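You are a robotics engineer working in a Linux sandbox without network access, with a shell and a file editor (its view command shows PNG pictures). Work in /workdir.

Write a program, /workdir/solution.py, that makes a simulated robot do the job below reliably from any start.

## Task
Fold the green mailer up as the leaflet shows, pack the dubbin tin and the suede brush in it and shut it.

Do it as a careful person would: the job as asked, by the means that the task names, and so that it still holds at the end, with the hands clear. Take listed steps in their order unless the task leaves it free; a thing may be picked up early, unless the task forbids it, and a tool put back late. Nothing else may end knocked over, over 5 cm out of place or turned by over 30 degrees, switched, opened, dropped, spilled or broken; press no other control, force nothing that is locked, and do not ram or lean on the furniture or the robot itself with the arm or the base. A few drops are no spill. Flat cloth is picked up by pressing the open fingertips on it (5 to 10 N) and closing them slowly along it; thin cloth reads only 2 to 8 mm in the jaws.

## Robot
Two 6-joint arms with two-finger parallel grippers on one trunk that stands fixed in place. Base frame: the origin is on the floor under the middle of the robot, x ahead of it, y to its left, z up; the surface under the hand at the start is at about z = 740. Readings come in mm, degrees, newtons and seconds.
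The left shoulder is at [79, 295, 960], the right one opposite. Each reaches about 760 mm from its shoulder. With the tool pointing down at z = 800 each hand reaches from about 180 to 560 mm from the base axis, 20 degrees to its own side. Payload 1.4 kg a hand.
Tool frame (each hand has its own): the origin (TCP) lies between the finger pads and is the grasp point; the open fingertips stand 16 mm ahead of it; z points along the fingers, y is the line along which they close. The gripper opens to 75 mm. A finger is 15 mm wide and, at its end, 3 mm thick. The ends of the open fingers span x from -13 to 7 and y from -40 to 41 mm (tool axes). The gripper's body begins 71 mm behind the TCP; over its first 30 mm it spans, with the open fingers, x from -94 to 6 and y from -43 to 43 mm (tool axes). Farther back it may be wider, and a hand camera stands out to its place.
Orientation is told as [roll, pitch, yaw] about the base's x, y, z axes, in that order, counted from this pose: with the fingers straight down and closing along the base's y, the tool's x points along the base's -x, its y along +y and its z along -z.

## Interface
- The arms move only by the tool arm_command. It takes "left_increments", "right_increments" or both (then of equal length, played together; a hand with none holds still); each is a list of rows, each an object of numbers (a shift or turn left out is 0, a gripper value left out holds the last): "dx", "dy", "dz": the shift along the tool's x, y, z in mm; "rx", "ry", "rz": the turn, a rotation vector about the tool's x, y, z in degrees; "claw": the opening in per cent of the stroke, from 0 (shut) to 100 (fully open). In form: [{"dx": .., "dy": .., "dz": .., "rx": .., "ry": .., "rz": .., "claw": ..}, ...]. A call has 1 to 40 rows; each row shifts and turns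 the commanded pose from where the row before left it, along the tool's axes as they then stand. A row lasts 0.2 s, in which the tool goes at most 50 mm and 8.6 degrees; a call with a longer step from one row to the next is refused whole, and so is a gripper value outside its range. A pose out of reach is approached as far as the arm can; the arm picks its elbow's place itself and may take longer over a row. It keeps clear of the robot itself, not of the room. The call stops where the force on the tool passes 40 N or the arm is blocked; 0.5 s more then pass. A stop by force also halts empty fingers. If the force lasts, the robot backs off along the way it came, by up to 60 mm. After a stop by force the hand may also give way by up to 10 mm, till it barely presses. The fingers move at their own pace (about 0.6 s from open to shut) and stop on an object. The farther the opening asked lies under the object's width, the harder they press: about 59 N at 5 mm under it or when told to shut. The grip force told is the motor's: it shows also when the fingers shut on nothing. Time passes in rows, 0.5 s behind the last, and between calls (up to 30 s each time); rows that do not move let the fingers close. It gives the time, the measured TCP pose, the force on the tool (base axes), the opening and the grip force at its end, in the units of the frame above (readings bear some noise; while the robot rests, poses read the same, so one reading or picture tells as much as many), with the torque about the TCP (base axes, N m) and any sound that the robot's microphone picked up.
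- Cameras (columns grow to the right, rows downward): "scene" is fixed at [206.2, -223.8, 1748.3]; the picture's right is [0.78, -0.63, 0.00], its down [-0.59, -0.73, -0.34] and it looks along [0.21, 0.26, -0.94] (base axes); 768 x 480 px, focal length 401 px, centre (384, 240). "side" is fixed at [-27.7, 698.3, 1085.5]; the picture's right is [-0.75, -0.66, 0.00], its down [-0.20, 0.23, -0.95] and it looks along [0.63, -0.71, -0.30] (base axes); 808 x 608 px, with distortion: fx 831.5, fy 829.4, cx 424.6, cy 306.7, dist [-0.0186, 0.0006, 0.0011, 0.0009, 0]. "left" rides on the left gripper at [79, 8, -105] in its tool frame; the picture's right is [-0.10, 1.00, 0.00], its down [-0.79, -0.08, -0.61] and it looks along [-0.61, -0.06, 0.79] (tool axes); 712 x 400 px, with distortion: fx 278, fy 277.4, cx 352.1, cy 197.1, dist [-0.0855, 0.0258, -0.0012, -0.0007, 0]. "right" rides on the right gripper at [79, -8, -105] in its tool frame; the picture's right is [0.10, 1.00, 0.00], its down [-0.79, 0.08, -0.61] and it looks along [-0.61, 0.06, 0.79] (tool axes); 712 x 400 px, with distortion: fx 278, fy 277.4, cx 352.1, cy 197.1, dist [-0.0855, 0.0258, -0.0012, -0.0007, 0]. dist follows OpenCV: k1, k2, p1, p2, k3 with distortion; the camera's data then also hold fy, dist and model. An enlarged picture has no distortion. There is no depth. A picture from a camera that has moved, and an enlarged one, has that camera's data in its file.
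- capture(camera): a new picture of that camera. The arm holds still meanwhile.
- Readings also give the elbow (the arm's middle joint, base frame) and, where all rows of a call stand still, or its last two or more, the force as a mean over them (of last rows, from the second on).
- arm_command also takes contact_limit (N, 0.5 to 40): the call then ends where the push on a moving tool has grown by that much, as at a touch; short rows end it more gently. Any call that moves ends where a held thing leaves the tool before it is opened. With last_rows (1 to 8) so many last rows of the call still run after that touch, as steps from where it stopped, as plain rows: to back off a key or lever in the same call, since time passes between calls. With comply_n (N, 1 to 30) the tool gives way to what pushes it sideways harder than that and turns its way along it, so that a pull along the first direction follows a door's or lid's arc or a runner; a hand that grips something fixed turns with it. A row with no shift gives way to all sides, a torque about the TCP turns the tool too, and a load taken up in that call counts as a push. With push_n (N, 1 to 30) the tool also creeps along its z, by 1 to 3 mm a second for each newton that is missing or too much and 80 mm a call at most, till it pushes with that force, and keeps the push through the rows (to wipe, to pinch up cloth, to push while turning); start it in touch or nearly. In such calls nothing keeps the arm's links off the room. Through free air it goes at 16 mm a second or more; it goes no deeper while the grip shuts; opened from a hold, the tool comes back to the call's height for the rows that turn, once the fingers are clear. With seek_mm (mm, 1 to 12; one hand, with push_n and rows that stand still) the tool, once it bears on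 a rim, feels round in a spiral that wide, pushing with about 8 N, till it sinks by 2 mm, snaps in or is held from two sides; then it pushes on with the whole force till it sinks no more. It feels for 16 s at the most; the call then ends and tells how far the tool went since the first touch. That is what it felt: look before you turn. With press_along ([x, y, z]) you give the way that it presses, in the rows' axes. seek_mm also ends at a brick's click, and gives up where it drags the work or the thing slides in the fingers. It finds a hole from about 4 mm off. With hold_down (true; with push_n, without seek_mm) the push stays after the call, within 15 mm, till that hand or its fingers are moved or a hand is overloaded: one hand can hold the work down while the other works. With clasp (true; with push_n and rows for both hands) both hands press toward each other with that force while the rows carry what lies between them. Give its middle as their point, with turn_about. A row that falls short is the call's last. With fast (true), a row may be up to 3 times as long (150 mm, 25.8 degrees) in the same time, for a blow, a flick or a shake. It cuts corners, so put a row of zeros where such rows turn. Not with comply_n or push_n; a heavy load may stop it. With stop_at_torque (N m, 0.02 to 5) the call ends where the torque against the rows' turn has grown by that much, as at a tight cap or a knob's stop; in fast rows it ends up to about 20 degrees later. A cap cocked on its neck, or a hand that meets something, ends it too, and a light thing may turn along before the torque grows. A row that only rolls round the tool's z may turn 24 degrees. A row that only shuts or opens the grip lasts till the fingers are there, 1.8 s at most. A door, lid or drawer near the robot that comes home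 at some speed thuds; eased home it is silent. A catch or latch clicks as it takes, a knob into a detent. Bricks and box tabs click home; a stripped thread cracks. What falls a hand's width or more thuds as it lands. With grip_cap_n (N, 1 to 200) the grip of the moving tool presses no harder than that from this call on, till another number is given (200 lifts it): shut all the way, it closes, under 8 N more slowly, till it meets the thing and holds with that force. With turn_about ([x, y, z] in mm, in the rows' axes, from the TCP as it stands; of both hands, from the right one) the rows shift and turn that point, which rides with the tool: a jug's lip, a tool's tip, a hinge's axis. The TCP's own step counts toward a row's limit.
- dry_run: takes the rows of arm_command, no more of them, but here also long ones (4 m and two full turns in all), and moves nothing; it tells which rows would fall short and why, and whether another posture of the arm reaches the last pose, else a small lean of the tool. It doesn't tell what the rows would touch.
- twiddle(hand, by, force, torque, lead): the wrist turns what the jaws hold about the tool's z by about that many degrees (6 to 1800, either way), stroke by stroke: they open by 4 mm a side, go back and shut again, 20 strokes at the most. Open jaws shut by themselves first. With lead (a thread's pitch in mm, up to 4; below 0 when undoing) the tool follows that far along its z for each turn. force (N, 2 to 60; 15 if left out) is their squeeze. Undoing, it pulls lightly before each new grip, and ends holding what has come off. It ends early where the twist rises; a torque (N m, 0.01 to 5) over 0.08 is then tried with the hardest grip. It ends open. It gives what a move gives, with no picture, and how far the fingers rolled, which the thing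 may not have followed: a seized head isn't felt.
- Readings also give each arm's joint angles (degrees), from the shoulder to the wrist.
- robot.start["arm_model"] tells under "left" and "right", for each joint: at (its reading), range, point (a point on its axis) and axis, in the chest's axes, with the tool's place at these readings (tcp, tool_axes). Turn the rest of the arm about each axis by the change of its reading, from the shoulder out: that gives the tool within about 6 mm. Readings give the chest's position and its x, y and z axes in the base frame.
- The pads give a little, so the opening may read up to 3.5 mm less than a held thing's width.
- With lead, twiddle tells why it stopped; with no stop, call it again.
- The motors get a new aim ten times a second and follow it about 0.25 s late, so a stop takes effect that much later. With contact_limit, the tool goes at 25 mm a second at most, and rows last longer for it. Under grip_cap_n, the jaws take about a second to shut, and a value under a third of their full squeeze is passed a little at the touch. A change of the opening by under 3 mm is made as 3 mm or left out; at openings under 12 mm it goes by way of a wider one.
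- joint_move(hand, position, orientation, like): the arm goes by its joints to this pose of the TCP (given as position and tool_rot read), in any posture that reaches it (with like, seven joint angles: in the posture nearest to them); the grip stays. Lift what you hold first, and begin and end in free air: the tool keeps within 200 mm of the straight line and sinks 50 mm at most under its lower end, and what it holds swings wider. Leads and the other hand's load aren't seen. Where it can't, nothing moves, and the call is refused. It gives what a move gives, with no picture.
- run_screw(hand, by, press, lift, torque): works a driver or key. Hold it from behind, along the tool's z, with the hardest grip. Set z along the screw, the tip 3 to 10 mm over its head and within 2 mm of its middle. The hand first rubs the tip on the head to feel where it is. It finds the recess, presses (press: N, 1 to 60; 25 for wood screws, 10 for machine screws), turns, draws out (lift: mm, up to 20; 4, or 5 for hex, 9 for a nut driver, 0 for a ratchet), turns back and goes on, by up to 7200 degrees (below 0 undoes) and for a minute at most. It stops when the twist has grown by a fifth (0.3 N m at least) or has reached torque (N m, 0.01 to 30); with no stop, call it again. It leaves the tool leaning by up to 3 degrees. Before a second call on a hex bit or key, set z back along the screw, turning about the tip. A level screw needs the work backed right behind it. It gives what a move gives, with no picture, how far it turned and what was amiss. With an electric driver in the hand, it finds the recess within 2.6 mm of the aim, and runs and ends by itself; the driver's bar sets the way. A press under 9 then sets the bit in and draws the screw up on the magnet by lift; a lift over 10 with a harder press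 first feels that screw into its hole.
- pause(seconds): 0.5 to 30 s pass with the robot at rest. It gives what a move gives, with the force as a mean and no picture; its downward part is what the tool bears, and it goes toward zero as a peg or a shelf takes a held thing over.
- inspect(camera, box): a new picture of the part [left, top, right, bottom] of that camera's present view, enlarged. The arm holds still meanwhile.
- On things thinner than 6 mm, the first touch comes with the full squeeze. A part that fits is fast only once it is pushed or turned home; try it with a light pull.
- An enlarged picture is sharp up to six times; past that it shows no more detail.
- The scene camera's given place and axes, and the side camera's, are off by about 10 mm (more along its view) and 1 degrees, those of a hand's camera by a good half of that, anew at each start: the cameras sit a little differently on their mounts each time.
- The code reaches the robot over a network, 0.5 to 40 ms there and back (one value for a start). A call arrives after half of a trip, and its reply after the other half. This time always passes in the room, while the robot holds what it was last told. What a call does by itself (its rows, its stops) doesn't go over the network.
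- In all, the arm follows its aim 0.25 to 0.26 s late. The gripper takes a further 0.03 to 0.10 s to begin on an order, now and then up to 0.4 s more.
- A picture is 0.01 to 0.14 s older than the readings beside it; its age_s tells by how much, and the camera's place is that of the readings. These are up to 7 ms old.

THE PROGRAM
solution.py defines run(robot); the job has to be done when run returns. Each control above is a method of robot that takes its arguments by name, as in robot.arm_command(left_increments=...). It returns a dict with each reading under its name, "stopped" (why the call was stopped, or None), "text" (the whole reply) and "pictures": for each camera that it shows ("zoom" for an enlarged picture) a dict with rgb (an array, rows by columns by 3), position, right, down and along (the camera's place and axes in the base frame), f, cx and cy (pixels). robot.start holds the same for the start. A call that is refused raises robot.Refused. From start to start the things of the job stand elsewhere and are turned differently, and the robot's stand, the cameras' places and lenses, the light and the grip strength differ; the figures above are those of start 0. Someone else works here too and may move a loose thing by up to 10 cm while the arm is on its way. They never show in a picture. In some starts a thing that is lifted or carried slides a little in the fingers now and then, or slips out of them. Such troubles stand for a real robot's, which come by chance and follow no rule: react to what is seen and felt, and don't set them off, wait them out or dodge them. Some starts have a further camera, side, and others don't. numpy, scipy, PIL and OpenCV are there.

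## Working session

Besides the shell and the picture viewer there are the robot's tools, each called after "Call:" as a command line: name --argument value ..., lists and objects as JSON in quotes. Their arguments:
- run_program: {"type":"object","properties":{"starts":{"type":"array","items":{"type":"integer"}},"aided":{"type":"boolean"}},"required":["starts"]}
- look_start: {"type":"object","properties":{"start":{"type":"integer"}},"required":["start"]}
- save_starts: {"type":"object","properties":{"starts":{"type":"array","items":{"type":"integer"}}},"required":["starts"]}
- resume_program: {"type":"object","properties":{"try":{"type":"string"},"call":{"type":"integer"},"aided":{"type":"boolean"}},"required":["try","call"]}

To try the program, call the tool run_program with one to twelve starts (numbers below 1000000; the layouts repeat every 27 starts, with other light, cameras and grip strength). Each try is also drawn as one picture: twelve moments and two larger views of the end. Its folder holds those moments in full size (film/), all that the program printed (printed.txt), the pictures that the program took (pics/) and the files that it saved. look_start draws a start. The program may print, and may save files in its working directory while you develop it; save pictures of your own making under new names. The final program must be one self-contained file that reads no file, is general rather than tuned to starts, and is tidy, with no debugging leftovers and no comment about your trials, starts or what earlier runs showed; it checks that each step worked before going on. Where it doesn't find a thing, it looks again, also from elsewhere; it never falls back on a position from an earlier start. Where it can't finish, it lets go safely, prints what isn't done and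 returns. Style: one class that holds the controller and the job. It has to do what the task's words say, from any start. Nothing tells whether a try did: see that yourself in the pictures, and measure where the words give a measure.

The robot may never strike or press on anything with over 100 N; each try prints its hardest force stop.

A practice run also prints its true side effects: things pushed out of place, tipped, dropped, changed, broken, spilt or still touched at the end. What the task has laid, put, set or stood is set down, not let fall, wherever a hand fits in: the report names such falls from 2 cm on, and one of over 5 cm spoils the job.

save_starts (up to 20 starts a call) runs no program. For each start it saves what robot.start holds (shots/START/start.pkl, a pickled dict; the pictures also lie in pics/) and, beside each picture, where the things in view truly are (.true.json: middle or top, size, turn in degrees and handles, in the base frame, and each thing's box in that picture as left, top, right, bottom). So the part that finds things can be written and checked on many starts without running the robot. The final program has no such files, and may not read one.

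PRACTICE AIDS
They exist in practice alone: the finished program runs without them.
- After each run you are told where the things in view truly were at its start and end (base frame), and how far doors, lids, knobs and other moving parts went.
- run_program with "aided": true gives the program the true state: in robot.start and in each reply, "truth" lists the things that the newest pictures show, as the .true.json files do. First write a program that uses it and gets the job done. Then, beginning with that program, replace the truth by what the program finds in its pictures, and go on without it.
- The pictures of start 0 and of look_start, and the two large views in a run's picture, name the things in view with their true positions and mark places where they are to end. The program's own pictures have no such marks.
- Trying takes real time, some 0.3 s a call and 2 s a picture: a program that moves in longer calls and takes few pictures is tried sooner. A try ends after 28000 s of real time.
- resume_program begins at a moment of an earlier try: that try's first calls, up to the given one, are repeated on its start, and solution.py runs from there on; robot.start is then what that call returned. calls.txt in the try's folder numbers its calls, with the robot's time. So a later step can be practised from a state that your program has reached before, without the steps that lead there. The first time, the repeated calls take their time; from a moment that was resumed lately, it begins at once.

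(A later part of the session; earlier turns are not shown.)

View /workdir/v/scenes0.png

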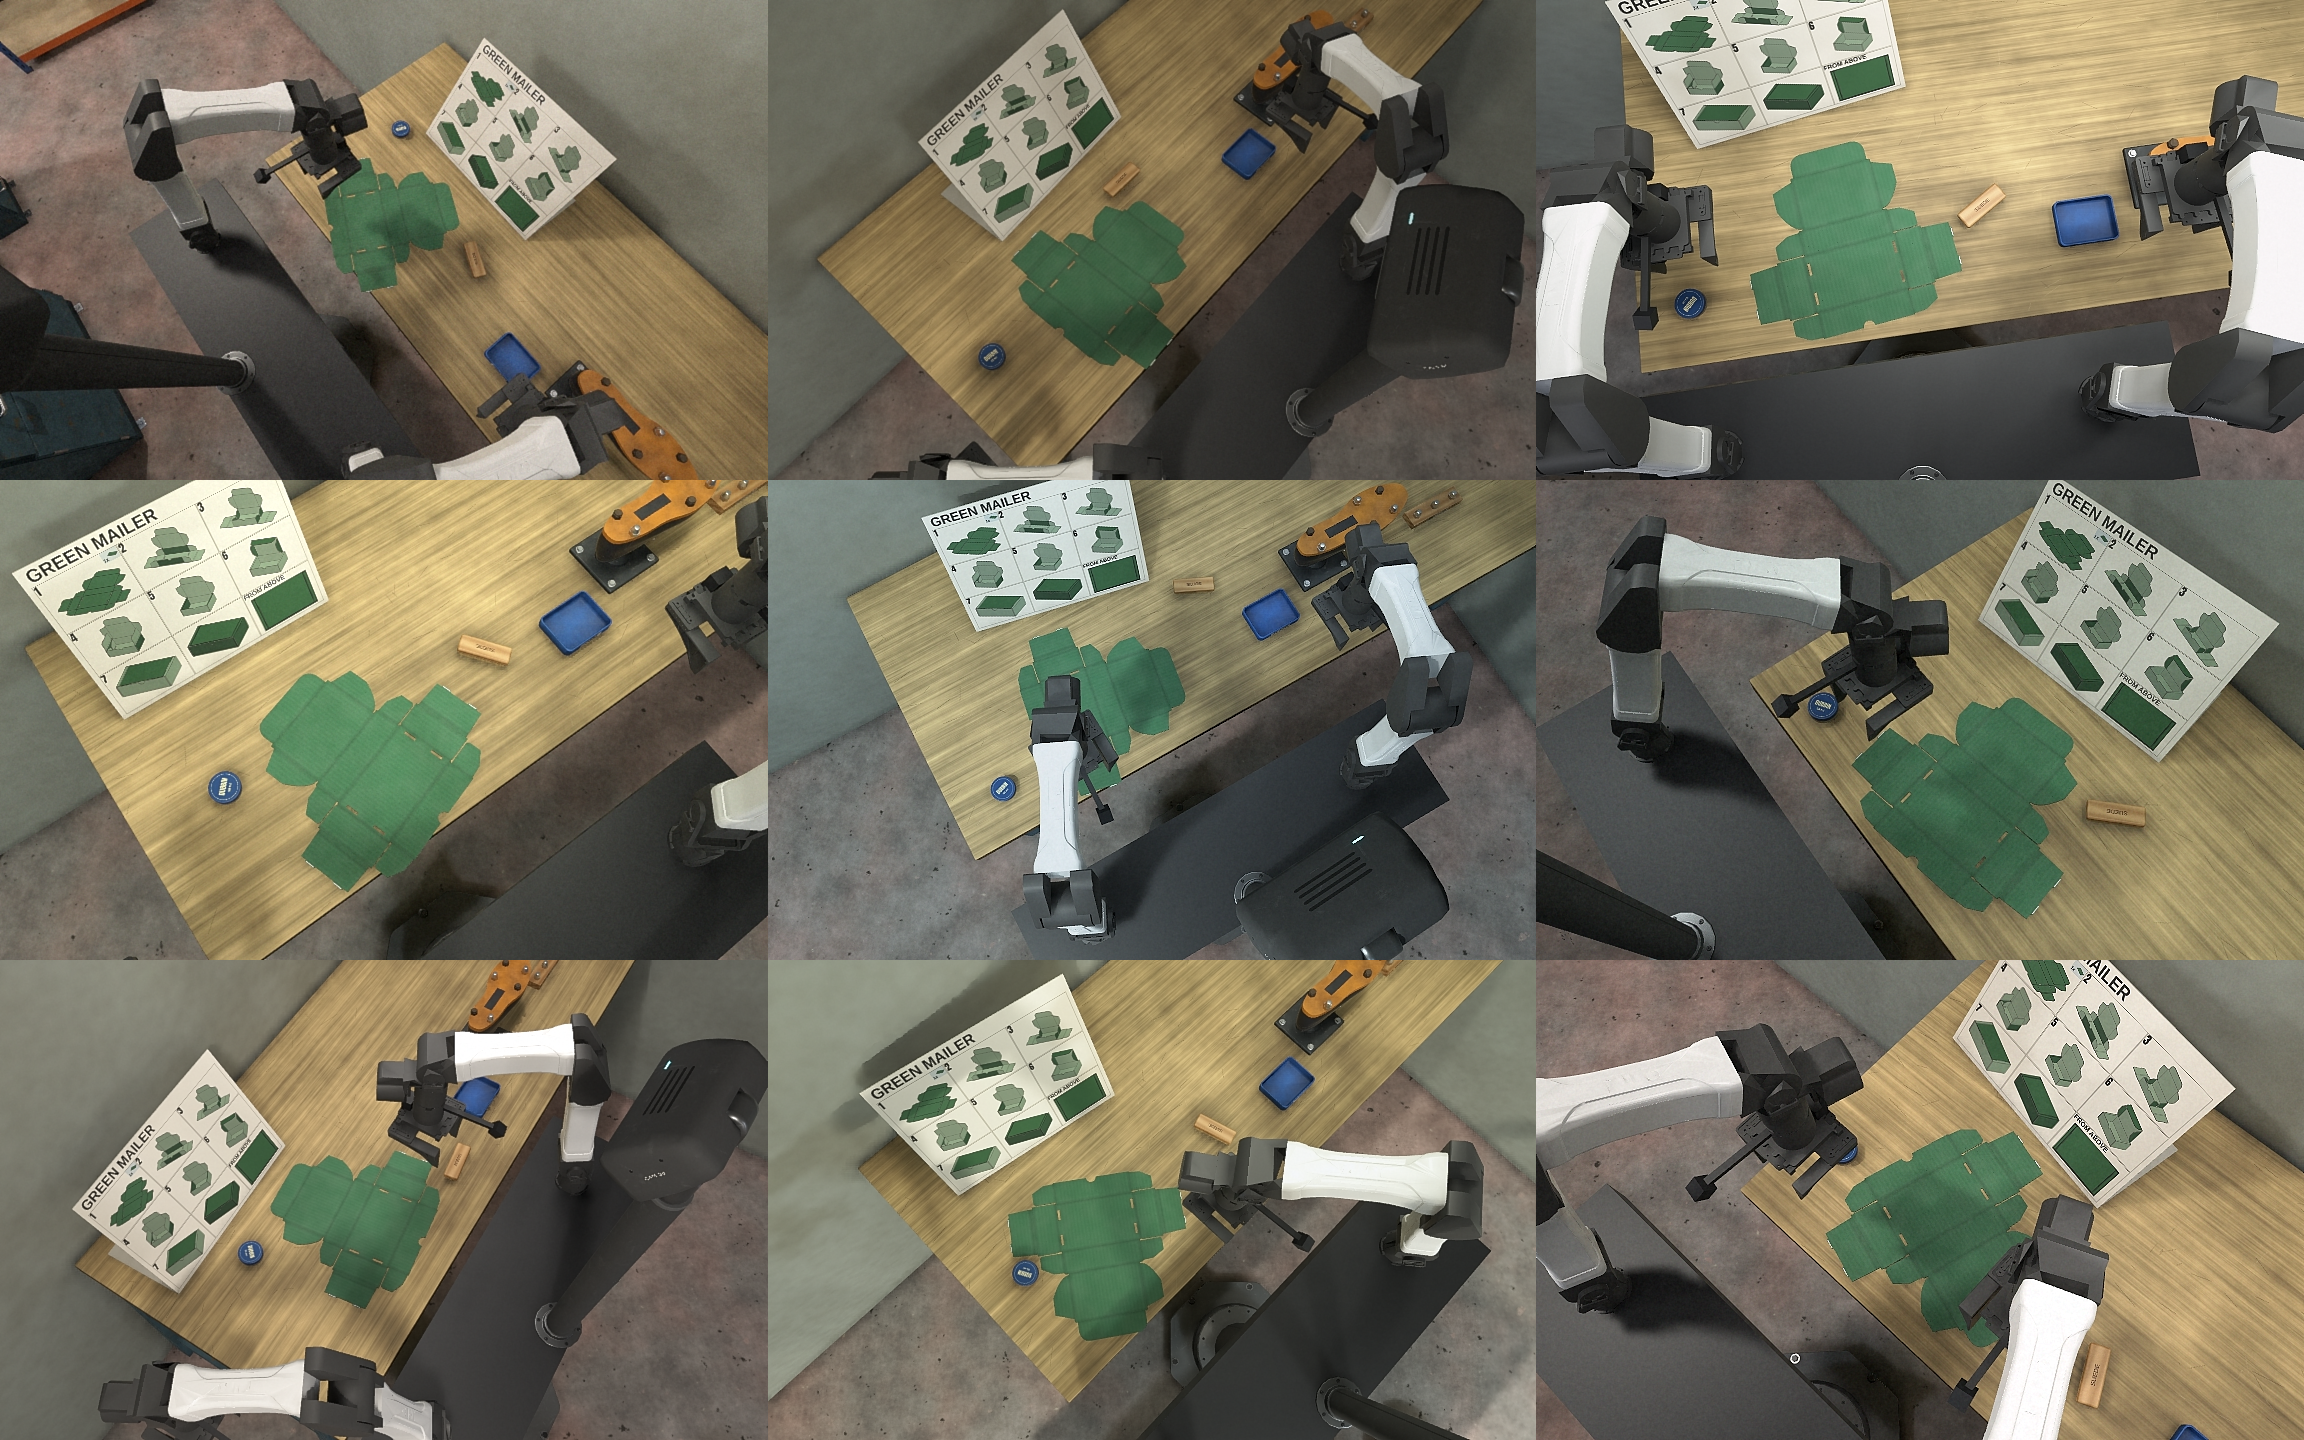

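View /workdir/v/scenes1.png

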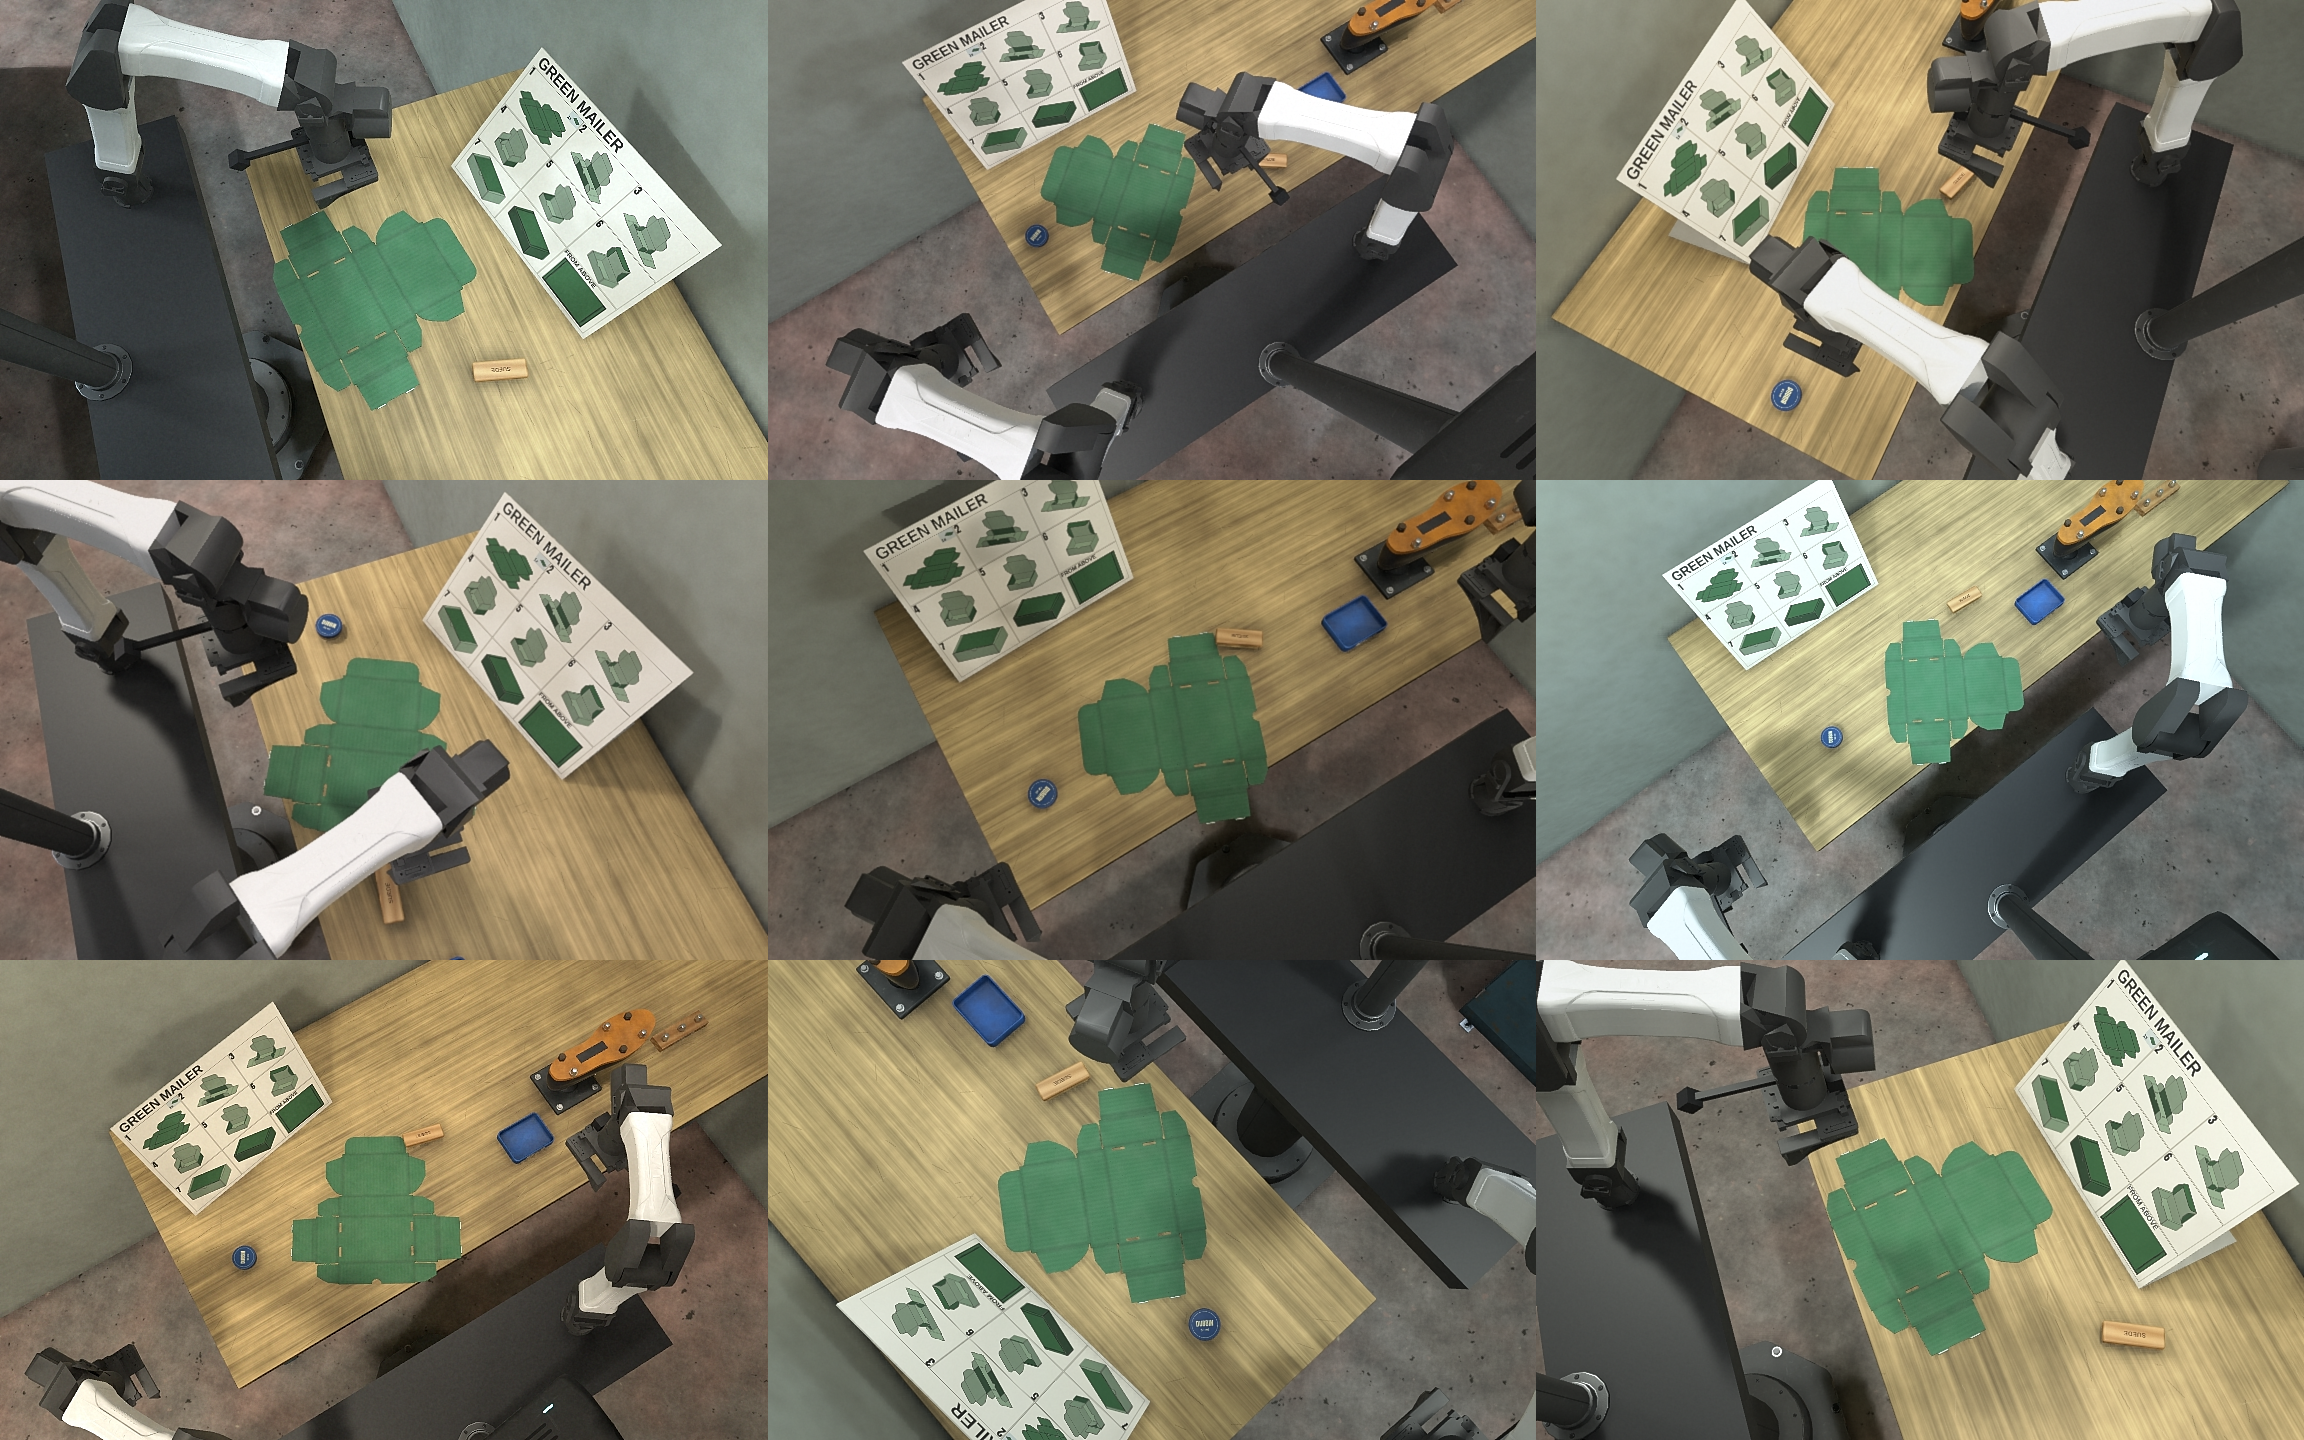

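View /workdir/v/scenes2.png

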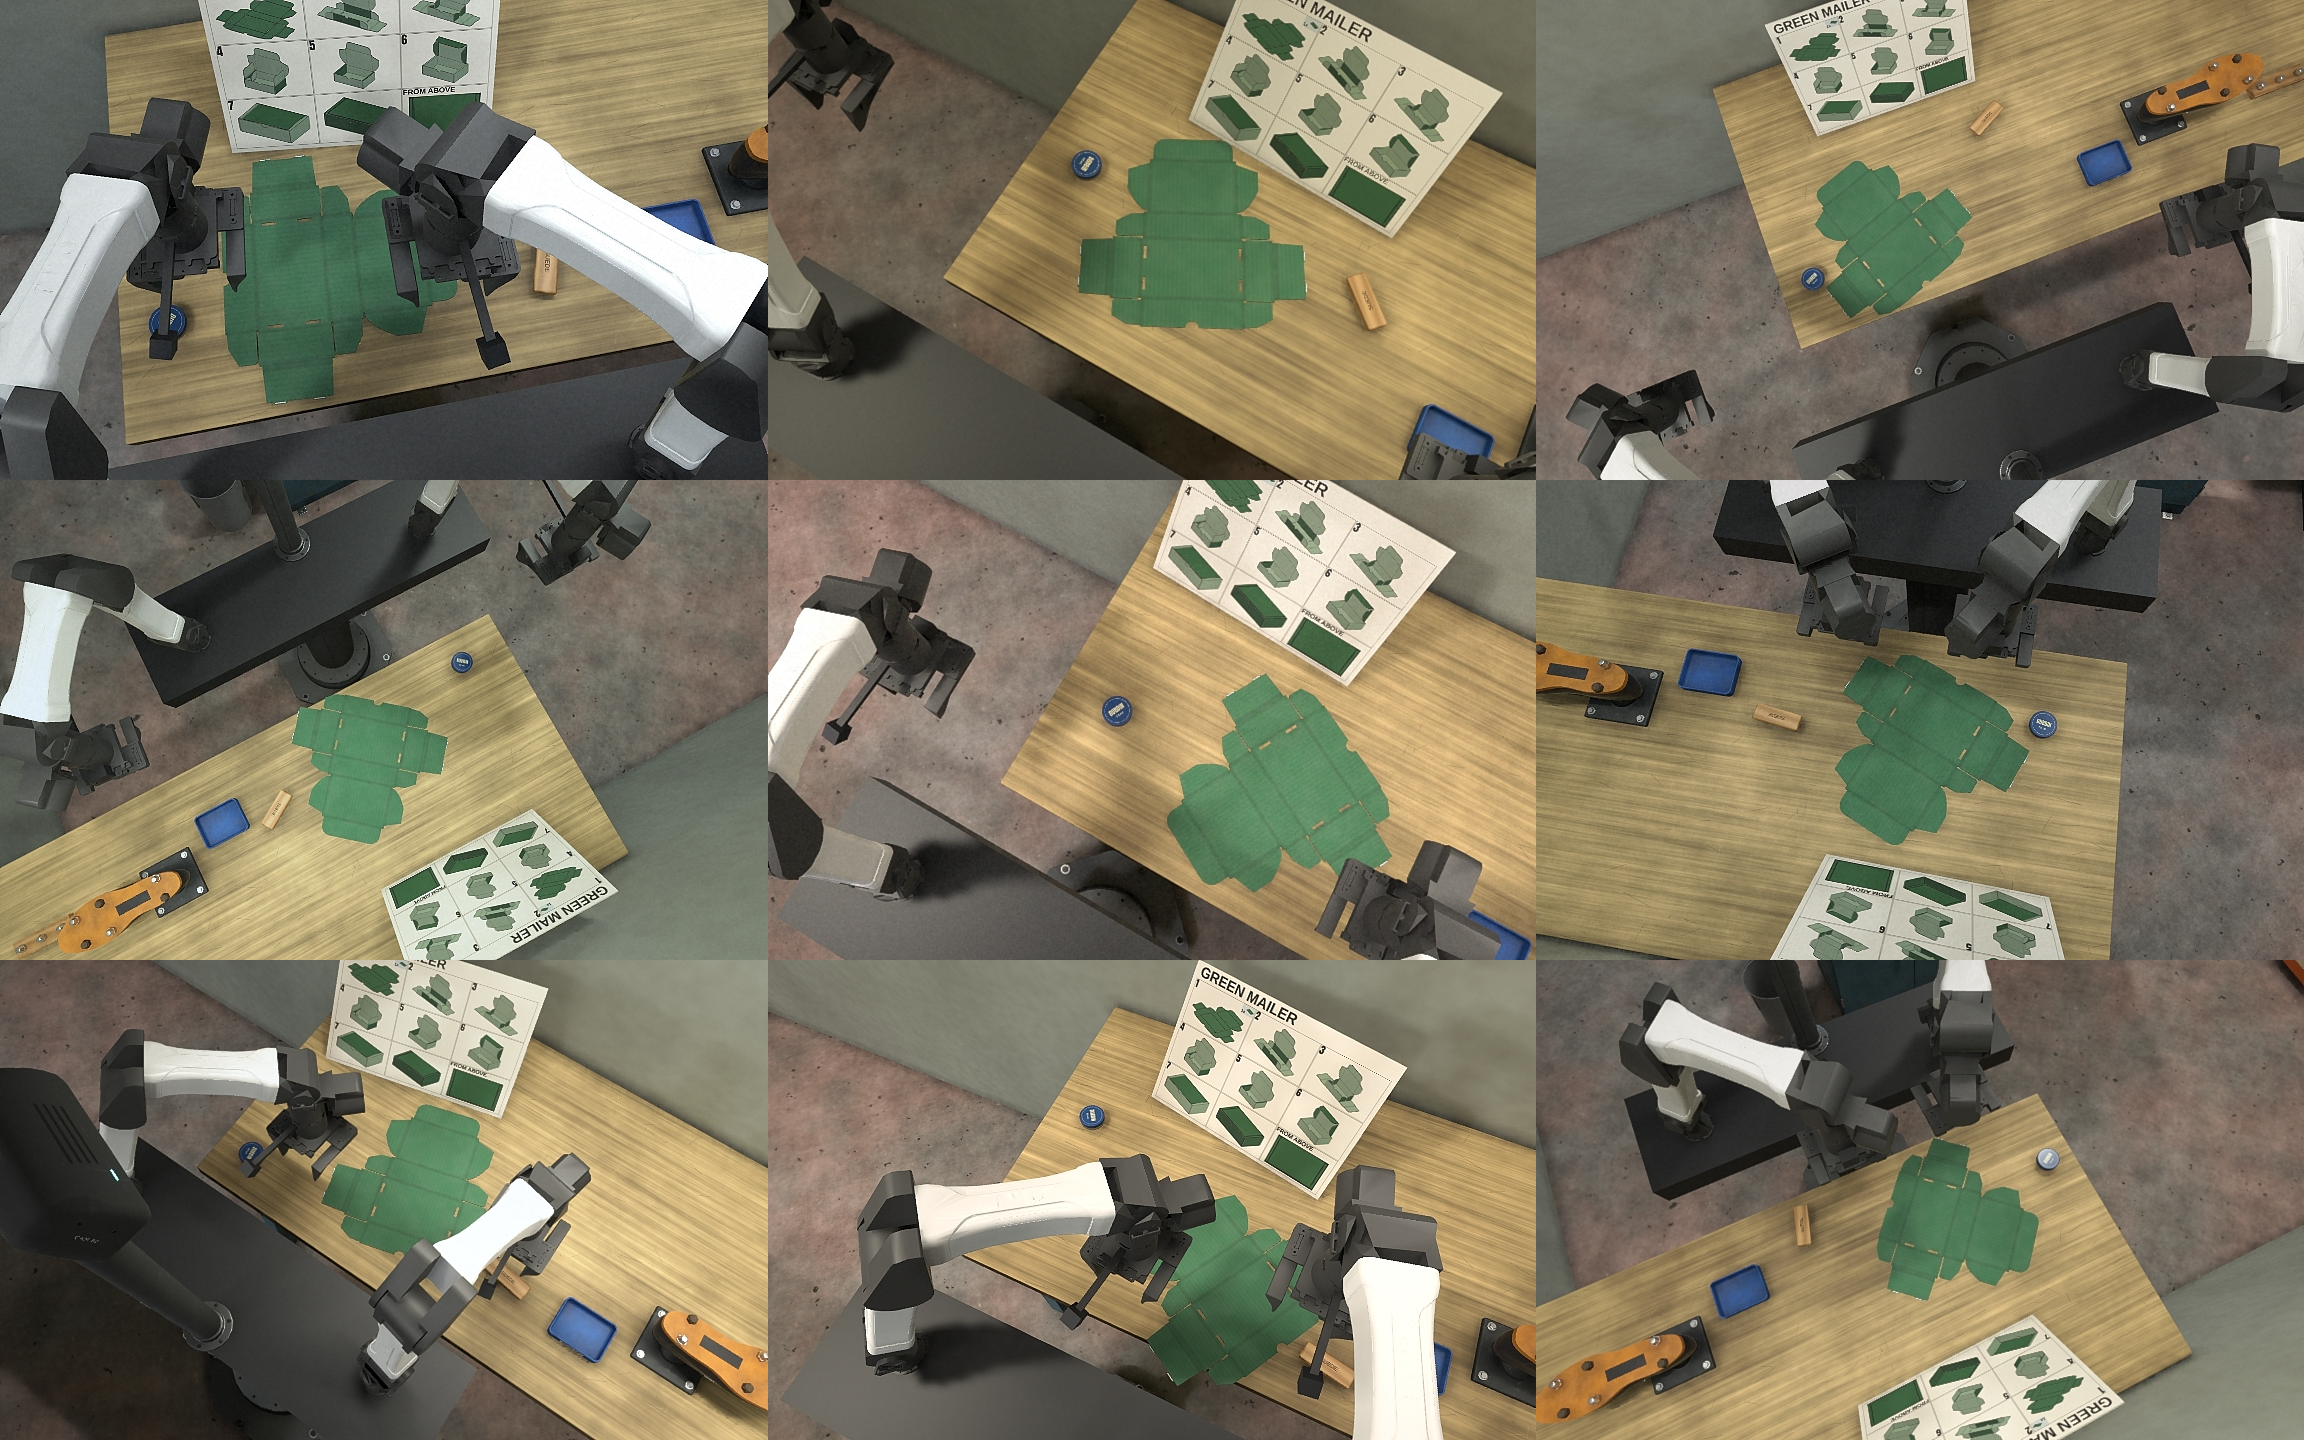

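```bash
python3 -c "import mujoco; print(mujoco.__version__)"; python3 -c "
import importlib.metadata as m
print(sorted((d.metadata['Name'],d.version) for d in m.distributions()))"; which gcc g++ cc
```

```text
3.10.0
[('PyOpenGL', '3.1.10'), ('absl-py', '2.2.2'), ('etils', '1.12.0'), ('fsspec', '2024.12.0'), ('glfw', '2.10.0'), ('importlib_resources', '6.4.4'), ('mujoco', '3.10.0'), ('numpy', '2.3.5'), ('opencv-python-headless', '4.12.0.88'), ('pillow', '12.3.0'), ('scipy', '1.16.1'), ('typing_extensions', '4.15.0'), ('zipp', '3.21.0')]which: no gcc in (/usr/local/sbin:/usr/local/bin:/usr/sbin:/usr/bin:/sbin:/bin)
which: no g++ in (/usr/local/sbin:/usr/local/bin:/usr/sbin:/usr/bin:/sbin:/bin)
which: no cc in (/usr/local/sbin:/usr/local/bin:/usr/sbin:/usr/bin:/sbin:/bin)
```

```bash
cd /workdir; cat > solution.py <<'E'
import numpy as np, pickle
from PIL import Image
def run(robot):
    def z(cam,box,name):
        r=robot.inspect(camera=cam,box=box)
        p=r['pictures']['zoom']
        print(name,{k:(v if k!='rgb' else v.shape) for k,v in p.items()})
        Image.fromarray(p['rgb']).save(name+'.png')
        pickle.dump(r,open(name+'.pkl','wb'))
        return r
    r=z('scene',[10,0,330,240],'leaf')
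    print(r['text'])
    for t in r.get('truth',[]): print(t)
    z('scene',[20,60,170,190],'leaf1')
    z('scene',[130,0,300,130],'leaf2')
    z('scene',[80,130,260,240],'leaf3')
    z('scene',[170,50,330,190],'leaf4')
    z('scene',[240,180,500,420],'blank')
    z('scene',[270,300,400,420],'blank1')
    z('scene',[250,180,400,310],'blank2')
    z('scene',[370,190,500,320],'blank3')
    z('scene',[370,290,500,420],'blank4')
E
```

```text
(no output)
```

Call:
run_program --starts '[3]' --aided true

```text
start 3: the program ran to its end; ended at 2 s after 10 calls; force stops 0; side effects: none; picture: runs/003_start3/film.png
truly, at the start (base frame, mm): green mailer middle [409.0, -19.0, 741.0], turned -72.0 degrees; dubbin tin middle [561.0, 219.0, 750.0], turned -41.0 degrees; green mailer inside top [413.0, -18.0, 743.0], turned -72.0 degrees; suede brush middle [511.0, -292.0, 752.0], turned 37.0 degrees; boot stud middle [508.0, -600.0, 870.0], turned -90.0 degrees; scrap tray middle [460.0, -465.0, 752.0], turned -90.0 degrees; worn stud middle [552.0, -600.0, 866.0], turned -90.0 degrees; green mailer left inner wall middle [358.0, 141.0, 741.0], turned to 0.0 degrees (shut 90.0, open 0.0); green mailer right front ear middle [369.0, -145.0, 741.0], turned to -0.0 degrees (shut 90.0, open 0.0); green mailer left wall top middle [366.0, 115.0, 741.0], turned to 0.0 degrees (shut 90.0, open 0.0); green mailer right inner wall middle [460.0, -179.0, 741.0], turned to 0.0 degrees (shut 90.0, open 0.0); green mailer right wall top middle [452.0, -153.0, 741.0], turned to 0.0 degrees (shut 90.0, open 0.0); green mailer left outer wall middle [375.0, 89.0, 741.0], turned to -0.0 degrees (shut 90.0, open 0.0)
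truly, at the end (base frame, mm): green mailer middle [409.0, -19.0, 741.0], turned -72.0 degrees; dubbin tin middle [561.0, 219.0, 750.0], turned -41.0 degrees; green mailer inside top [413.0, -18.0, 743.0], turned -72.0 degrees; suede brush middle [511.0, -292.0, 752.0], turned 37.0 degrees; boot stud middle [508.0, -600.0, 870.0], turned -90.0 degrees; scrap tray middle [460.0, -465.0, 752.0], turned -90.0 degrees; worn stud middle [552.0, -600.0, 866.0], turned -90.0 degrees; green mailer left inner wall middle [358.0, 141.0, 741.0], turned to 0.0 degrees (shut 90.0, open 0.0); green mailer right front ear middle [369.0, -145.0, 741.0], turned to -0.0 degrees (shut 90.0, open 0.0); green mailer left wall top middle [366.0, 115.0, 741.0], turned to 0.0 degrees (shut 90.0, open 0.0); green mailer right inner wall middle [460.0, -179.0, 741.0], turned to 0.0 degrees (shut 90.0, open 0.0); green mailer right wall top middle [452.0, -153.0, 741.0], turned to 0.0 degrees (shut 90.0, open 0.0); green mailer left outer wall middle [375.0, 89.0, 741.0], turned to -0.0 degrees (shut 90.0, open 0.0)
truly, parts that move: green mailer left inner wall turns from 90 (shut) to 0 (open) degrees: 0 at the start, 0 to 0 on the way, 0 at the end; green mailer right front ear turns from 90 (shut) to 0 (open) degrees: -0 at the start, -0 to -0 on the way, -0 at the end; green mailer left wall top turns from 90 (shut) to 0 (open) degrees: 0 at the start, 0 to 0 on the way, 0 at the end; green mailer right inner wall turns from 90 (shut) to 0 (open) degrees: 0 at the start, 0 to 0 on the way, 0 at the end; green mailer right wall top turns from 90 (shut) to 0 (open) degrees: 0 at the start, 0 to 0 on the way, 0 at the end; green mailer left outer wall turns from 90 (shut) to 0 (open) degrees: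 -0 at the start, -0 to -0 on the way, -0 at the end
0, 741.0], 'moves': 'turns', 'axis': [0.95, 0.3, 0.0], 'pivot': [382.0, 65.0, 741.0], 'now': -0.0, 'shut_open': [90.0, 0.0]}
leaf1 {'position': array([ 210.5,  176.1, 1813.3]), 'right': array([-0.5894, -0.8078,  0.    ]), 'down': array([-0.763 ,  0.5567, -0.3285]), 'along': array([ 0.2654, -0.1936, -0.9445]), 'f': 2434.7, 'cx': 1417.8, 'cy': 664.6, 'age_s': 0.118, 'rgb': (480, 768, 3)}
leaf2 {'position': array([ 210.5,  176.1, 1813.3]), 'right': array([-0.5894, -0.8078,  0.    ]), 'down': array([-0.763 ,  0.5567, -0.3285]), 'along': array([ 0.2654, -0.1936, -0.9445]), 'f': 2434.7, 'cx': 1008.0, 'cy': 886.2, 'age_s': 0.114, 'rgb': (480, 768, 3)}
leaf3 {'position': array([ 210.5,  176.1, 1813.3]), 'right': array([-0.5894, -0.8078,  0.    ]), 'down': array([-0.763 ,  0.5567, -0.3285]), 'along': array([ 0.2654, -0.1936, -0.9445]), 'f': 2813.4, 'cx': 1297.1, 'cy': 474.7, 'age_s': 0.12, 'rgb': (480, 768, 3)}
leaf4 {'position': array([ 210.5,  176.1, 1813.3]), 'right': array([-0.5894, -0.8078,  0.    ]), 'down': array([-0.763 ,  0.5567, -0.3285]), 'along': array([ 0.2654, -0.1936, -0.9445]), 'f': 2260.8, 'cx': 843.4, 'cy': 651.4, 'age_s': 0.127, 'rgb': (480, 768, 3)}
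blank {'position': array([ 210.5,  176.1, 1813.3]), 'right': array([-0.5894, -0.8078,  0.    ]), 'down': array([-0.763 ,  0.5567, -0.3285]), 'along': array([ 0.2654, -0.1936, -0.9445]), 'f': 1318.8, 'cx': 412.0, 'cy': 120.0, 'age_s': 0.123, 'rgb': (480, 768, 3)}
blank1 {'position': array([ 210.5,  176.1, 1813.3]), 'right': array([-0.5894, -0.8078,  0.    ]), 'down': array([-0.763 ,  0.5567, -0.3285]), 'along': array([ 0.2654, -0.1936, -0.9445]), 'f': 2637.6, 'cx': 580.0, 'cy': -240.0, 'age_s': 0.106, 'rgb': (480, 768, 3)}
blank2 {'position': array([ 210.5,  176.1, 1813.3]), 'right': array([-0.5894, -0.8078,  0.    ]), 'down': array([-0.763 ,  0.5567, -0.3285]), 'along': array([ 0.2654, -0.1936, -0.9445]), 'f': 2434.7, 'cx': 601.8, 'cy': 221.5, 'age_s': 0.132, 'rgb': (480, 768, 3)}
blank3 {'position': array([ 210.5,  176.1, 1813.3]), 'right': array([-0.5894, -0.8078,  0.    ]), 'down': array([-0.763 ,  0.5567, -0.3285]), 'along': array([ 0.2654, -0.1936, -0.9445]), 'f': 2434.7, 'cx': 195.7, 'cy': 184.6, 'age_s': 0.115, 'rgb': (480, 768, 3)}
blank4 {'position': array([ 210.5,  176.1, 1813.3]), 'right': array([-0.5894, -0.8078,  0.    ]), 'down': array([-0.763 ,  0.5567, -0.3285]), 'along': array([ 0.2654, -0.1936, -0.9445]), 'f': 2434.7, 'cx': 195.7, 'cy': -184.6, 'age_s': 0.108, 'rgb': (480, 768, 3)}
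```

```bash
cd /workdir; ls runs/003_start3 runs/003_start3/*/; cat runs/003_start3/calls.txt; head -c 5000 runs/003_start3/printed.txt; python3 -c "
from PIL import Image
W=Image.new('RGB',(768*2,480*2))
for i in range(4): W.paste(Image.open(f'runs/003_start3/leaf{i+1}.png'),((i%2)*768,(i//2)*480))
W.save('v/a.png')
for i in range(4): W.paste(Image.open(f'runs/003_start3/blank{i+1}.png'),((i%2)*768,(i//2)*480))
W.save('v/b.png')
"
```

```text
runs/003_start3:
blank.pkl
blank.png
blank1.pkl
blank1.png
blank2.pkl
blank2.png
blank3.pkl
blank3.png
blank4.pkl
blank4.png
calls.txt
film
film.png
leaf.pkl
leaf.png
leaf1.pkl
leaf1.png
leaf2.pkl
leaf2.png
leaf3.pkl
leaf3.png
leaf4.pkl
leaf4.png
pics
printed.txt
solution.py

runs/003_start3/film/:
00_0s.png
01_0s.png
02_0s.png
03_0s.png
04_0s.png
05_0s.png
06_2s.png
07_2s.png
08_2s.png
09_2s.png
10_2s.png
11_2s.png

runs/003_start3/pics/:
000_left.json
000_left.png
000_right.json
000_right.png
000_scene.json
000_scene.png
000_side.json
000_side.png
001_zoom.json
001_zoom.png
002_zoom.json
002_zoom.png
003_zoom.json
003_zoom.png
004_zoom.json
004_zoom.png
005_zoom.json
005_zoom.png
006_zoom.json
006_zoom.png
007_zoom.json
007_zoom.png
008_zoom.json
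008_zoom.png
009_zoom.json
009_zoom.png
010_zoom.json
010_zoom.png
1 0.1 s inspect
2 0.3 s inspect
3 0.5 s inspect
4 0.8 s inspect
5 1.0 s inspect
6 1.2 s inspect
7 1.5 s inspect
8 1.7 s inspect
9 2.0 s inspect
10 2.2 s inspect
leaf {'position': array([ 210.5,  176.1, 1813.3]), 'right': array([-0.5894, -0.8078,  0.    ]), 'down': array([-0.763 ,  0.5567, -0.3285]), 'along': array([ 0.2654, -0.1936, -0.9445]), 'f': 1318.8, 'cx': 768.0, 'cy': 480.0, 'age_s': 0.122, 'rgb': (480, 768, 3)}
2.00 times; it has an f, cx and cy of its own
{'name': 'green mailer', 'centre': [409.0, -19.0, 741.0], 'size': [176.0, 107.0, 3.0], 'yaw': -72.0, 'tilt': 0, 'foot_top_z': [740.0, 743.0]}
{'name': 'dubbin tin', 'centre': [561.0, 219.0, 750.0], 'size': [54.0, 54.0, 20.0], 'yaw': -41.0, 'tilt': 0, 'foot_top_z': [740.0, 760.0]}
{'name': 'green mailer inside', 'top': [413.0, -18.0, 743.0], 'size': [132.0, 80.0], 'yaw': -72.0}
{'name': 'suede brush', 'centre': [511.0, -292.0, 752.0], 'size': [95.0, 34.0, 24.0], 'yaw': 37.0, 'tilt': 0, 'foot_top_z': [740.0, 764.0]}
{'name': 'boot stud', 'centre': [508.0, -600.0, 870.0], 'size': [16.0, 18.0, 25.0], 'yaw': -90.0, 'tilt': 0, 'foot_top_z': [857.0, 882.0]}
{'name': 'scrap tray', 'centre': [460.0, -465.0, 752.0], 'size': [110.0, 85.0, 24.0], 'yaw': -90.0, 'tilt': 0, 'foot_top_z': [740.0, 764.0]}
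{'name': 'worn stud', 'centre': [552.0, -600.0, 866.0], 'size': [16.0, 18.0, 18.0], 'yaw': -90.0, 'tilt': 0, 'foot_top_z': [857.0, 876.0]}
{'name': 'green mailer left inner wall', 'centre': [358.0, 141.0, 741.0], 'handles': [[353.0, 157.0, 741.0]], 'moves': 'turns', 'axis': [0.95, 0.3, 0.0], 'pivot': [365.0, 118.0, 741.0], 'now': 0.0, 'shut_open': [90.0, 0.0]}
{'name': 'green mailer right front ear', 'centre': [369.0, -145.0, 741.0], 'handles': [[378.0, -162.0, 741.0]], 'moves': 'turns', 'axis': [-0.95, -0.3, 0.0], 'pivot': [360.0, -124.0, 741.0], 'now': -0.0, 'shut_open': [90.0, 0.0]}
{'name': 'green mailer left wall top', 'centre': [366.0, 115.0, 741.0], 'moves': 'turns', 'axis': [0.95, 0.3, 0.0], 'pivot': [368.0, 112.0, 741.0], 'now': 0.0, 'shut_open': [90.0, 0.0]}
{'name': 'green mailer right inner wall', 'centre': [460.0, -179.0, 741.0], 'handles': [[465.0, -195.0, 741.0]], 'moves': 'turns', 'axis': [-0.95, -0.3, 0.0], 'pivot': [453.0, -157.0, 741.0], 'now': 0.0, 'shut_open': [90.0, 0.0]}
{'name': 'green mailer right wall top', 'centre': [452.0, -153.0, 741.0], 'moves': 'turns', 'axis': [-0.95, -0.3, 0.0], 'pivot': [451.0, -150.0, 741.0], 'now': 0.0, 'shut_open': [90.0, 0.0]}
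{'name': 'green mailer left outer wall', 'centre': [375.0, 89.0, 741.0], 'moves': 'turns', 'axis': [0.95, 0.3, 0.0], 'pivot': [382.0, 65.0, 741.0], 'now': -0.0, 'shut_open': [90.0, 0.0]}
leaf1 {'position': array([ 210.5,  176.1, 1813.3]), 'right': array([-0.5894, -0.8078,  0.    ]), 'down': array([-0.763 ,  0.5567, -0.3285]), 'along': array([ 0.2654, -0.1936, -0.9445]), 'f': 2434.7, 'cx': 1417.8, 'cy': 664.6, 'age_s': 0.118, 'rgb': (480, 768, 3)}
leaf2 {'position': array([ 210.5,  176.1, 1813.3]), 'right': array([-0.5894, -0.8078,  0.    ]), 'down': array([-0.763 ,  0.5567, -0.3285]), 'along': array([ 0.2654, -0.1936, -0.9445]), 'f': 2434.7, 'cx': 1008.0, 'cy': 886.2, 'age_s': 0.114, 'rgb': (480, 768, 3)}
leaf3 {'position': array([ 210.5,  176.1, 1813.3]), 'right': array([-0.5894, -0.8078,  0.    ]), 'down': array([-0.763 ,  0.5567, -0.3285]), 'along': array([ 0.2654, -0.1936, -0.9445]), 'f': 2813.4, 'cx': 1297.1, 'cy': 474.7, 'age_s': 0.12, 'rgb': (480, 768, 3)}
leaf4 {'position': array([ 210.5,  176.1, 1813.3]), 'right': array([-0.5894, -0.8078,  0.    ]), 'down': array([-0.763 ,  0.5567, -0.3285]), 'along': array([ 0.2654, -0.1936, -0.9445]), 'f': 2260.8, 'cx': 843.4, 'cy': 651.4, 'age_s': 0.127, 'rgb': (480, 768, 3)}
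blank {'position': array([ 210.5,  176.1, 1813.3]), 'right': array([-0.5894, -0.8078,  0.    ]), 'down': array([-0.763 ,  0.5567, -0.3285]), 'along': array([ 0.2654, -0.1936, -0.9445]), 'f': 1318.8, 'cx': 412.0, 'cy': 120.0, 'age_s': 0.123, 'rgb': (480, 768, 3)}
blank1 {'position': array([ 210.5,  176.1, 1813.3]), 'right': array([-0.5894, -0.8078,  0.    ]), 'down': array([-0.763 ,  0.5567, -0.3285]), 'along': array([ 0.2654, -0.1936, -0.9445]), 'f': 2637.6, 'cx': 580.0, 'cy': -240.0, 'age_s': 0.106, 'rgb': (480, 768, 3)}
blank2 {'position': array([ 210.5,  176.1, 1813.3]), 'right': array([-0.5894, -0.8078,  0.    ]), 'down': array([-0.763 ,  0.5567, -0.3285]), 'along': array([ 0.2654, -0.1936, -0.9445]), 'f': 2434.7, 'cx': 601.8, 'cy': 221.5, 'age_s': 0.132, 'rgb': (480, 768, 3)}
blank3 {'position': array([ 210.5,  176.1, 1813.3]), 'right': array([-0.5894, -0.8078,  0.    ]), 'down': array([-0.763 ,  0.5567, -0.3285]), 'along': array([ 0.2654, -0.1936, -0.9445]), 'f': 2434.7, 'cx': 195.7, 'cy': 184.6, 'age_s': 0.115, 'rgb': (480, 768, 3)}
blank4 {'position': array([ 210.5,  176.1, 1813.3]), 'right': array([-0.5894, -0.8078,  0.    ]), 'down': array([-0.763 ,  0.5567, -0.3285]), 'along': array([ 0.2654, -0.1936, -0.9445]), 'f': 2434.7, 'cx': 195.7, 'cy': -184.6, 'age_s': 0.108, 'rgb': (480, 768, 3)}
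```

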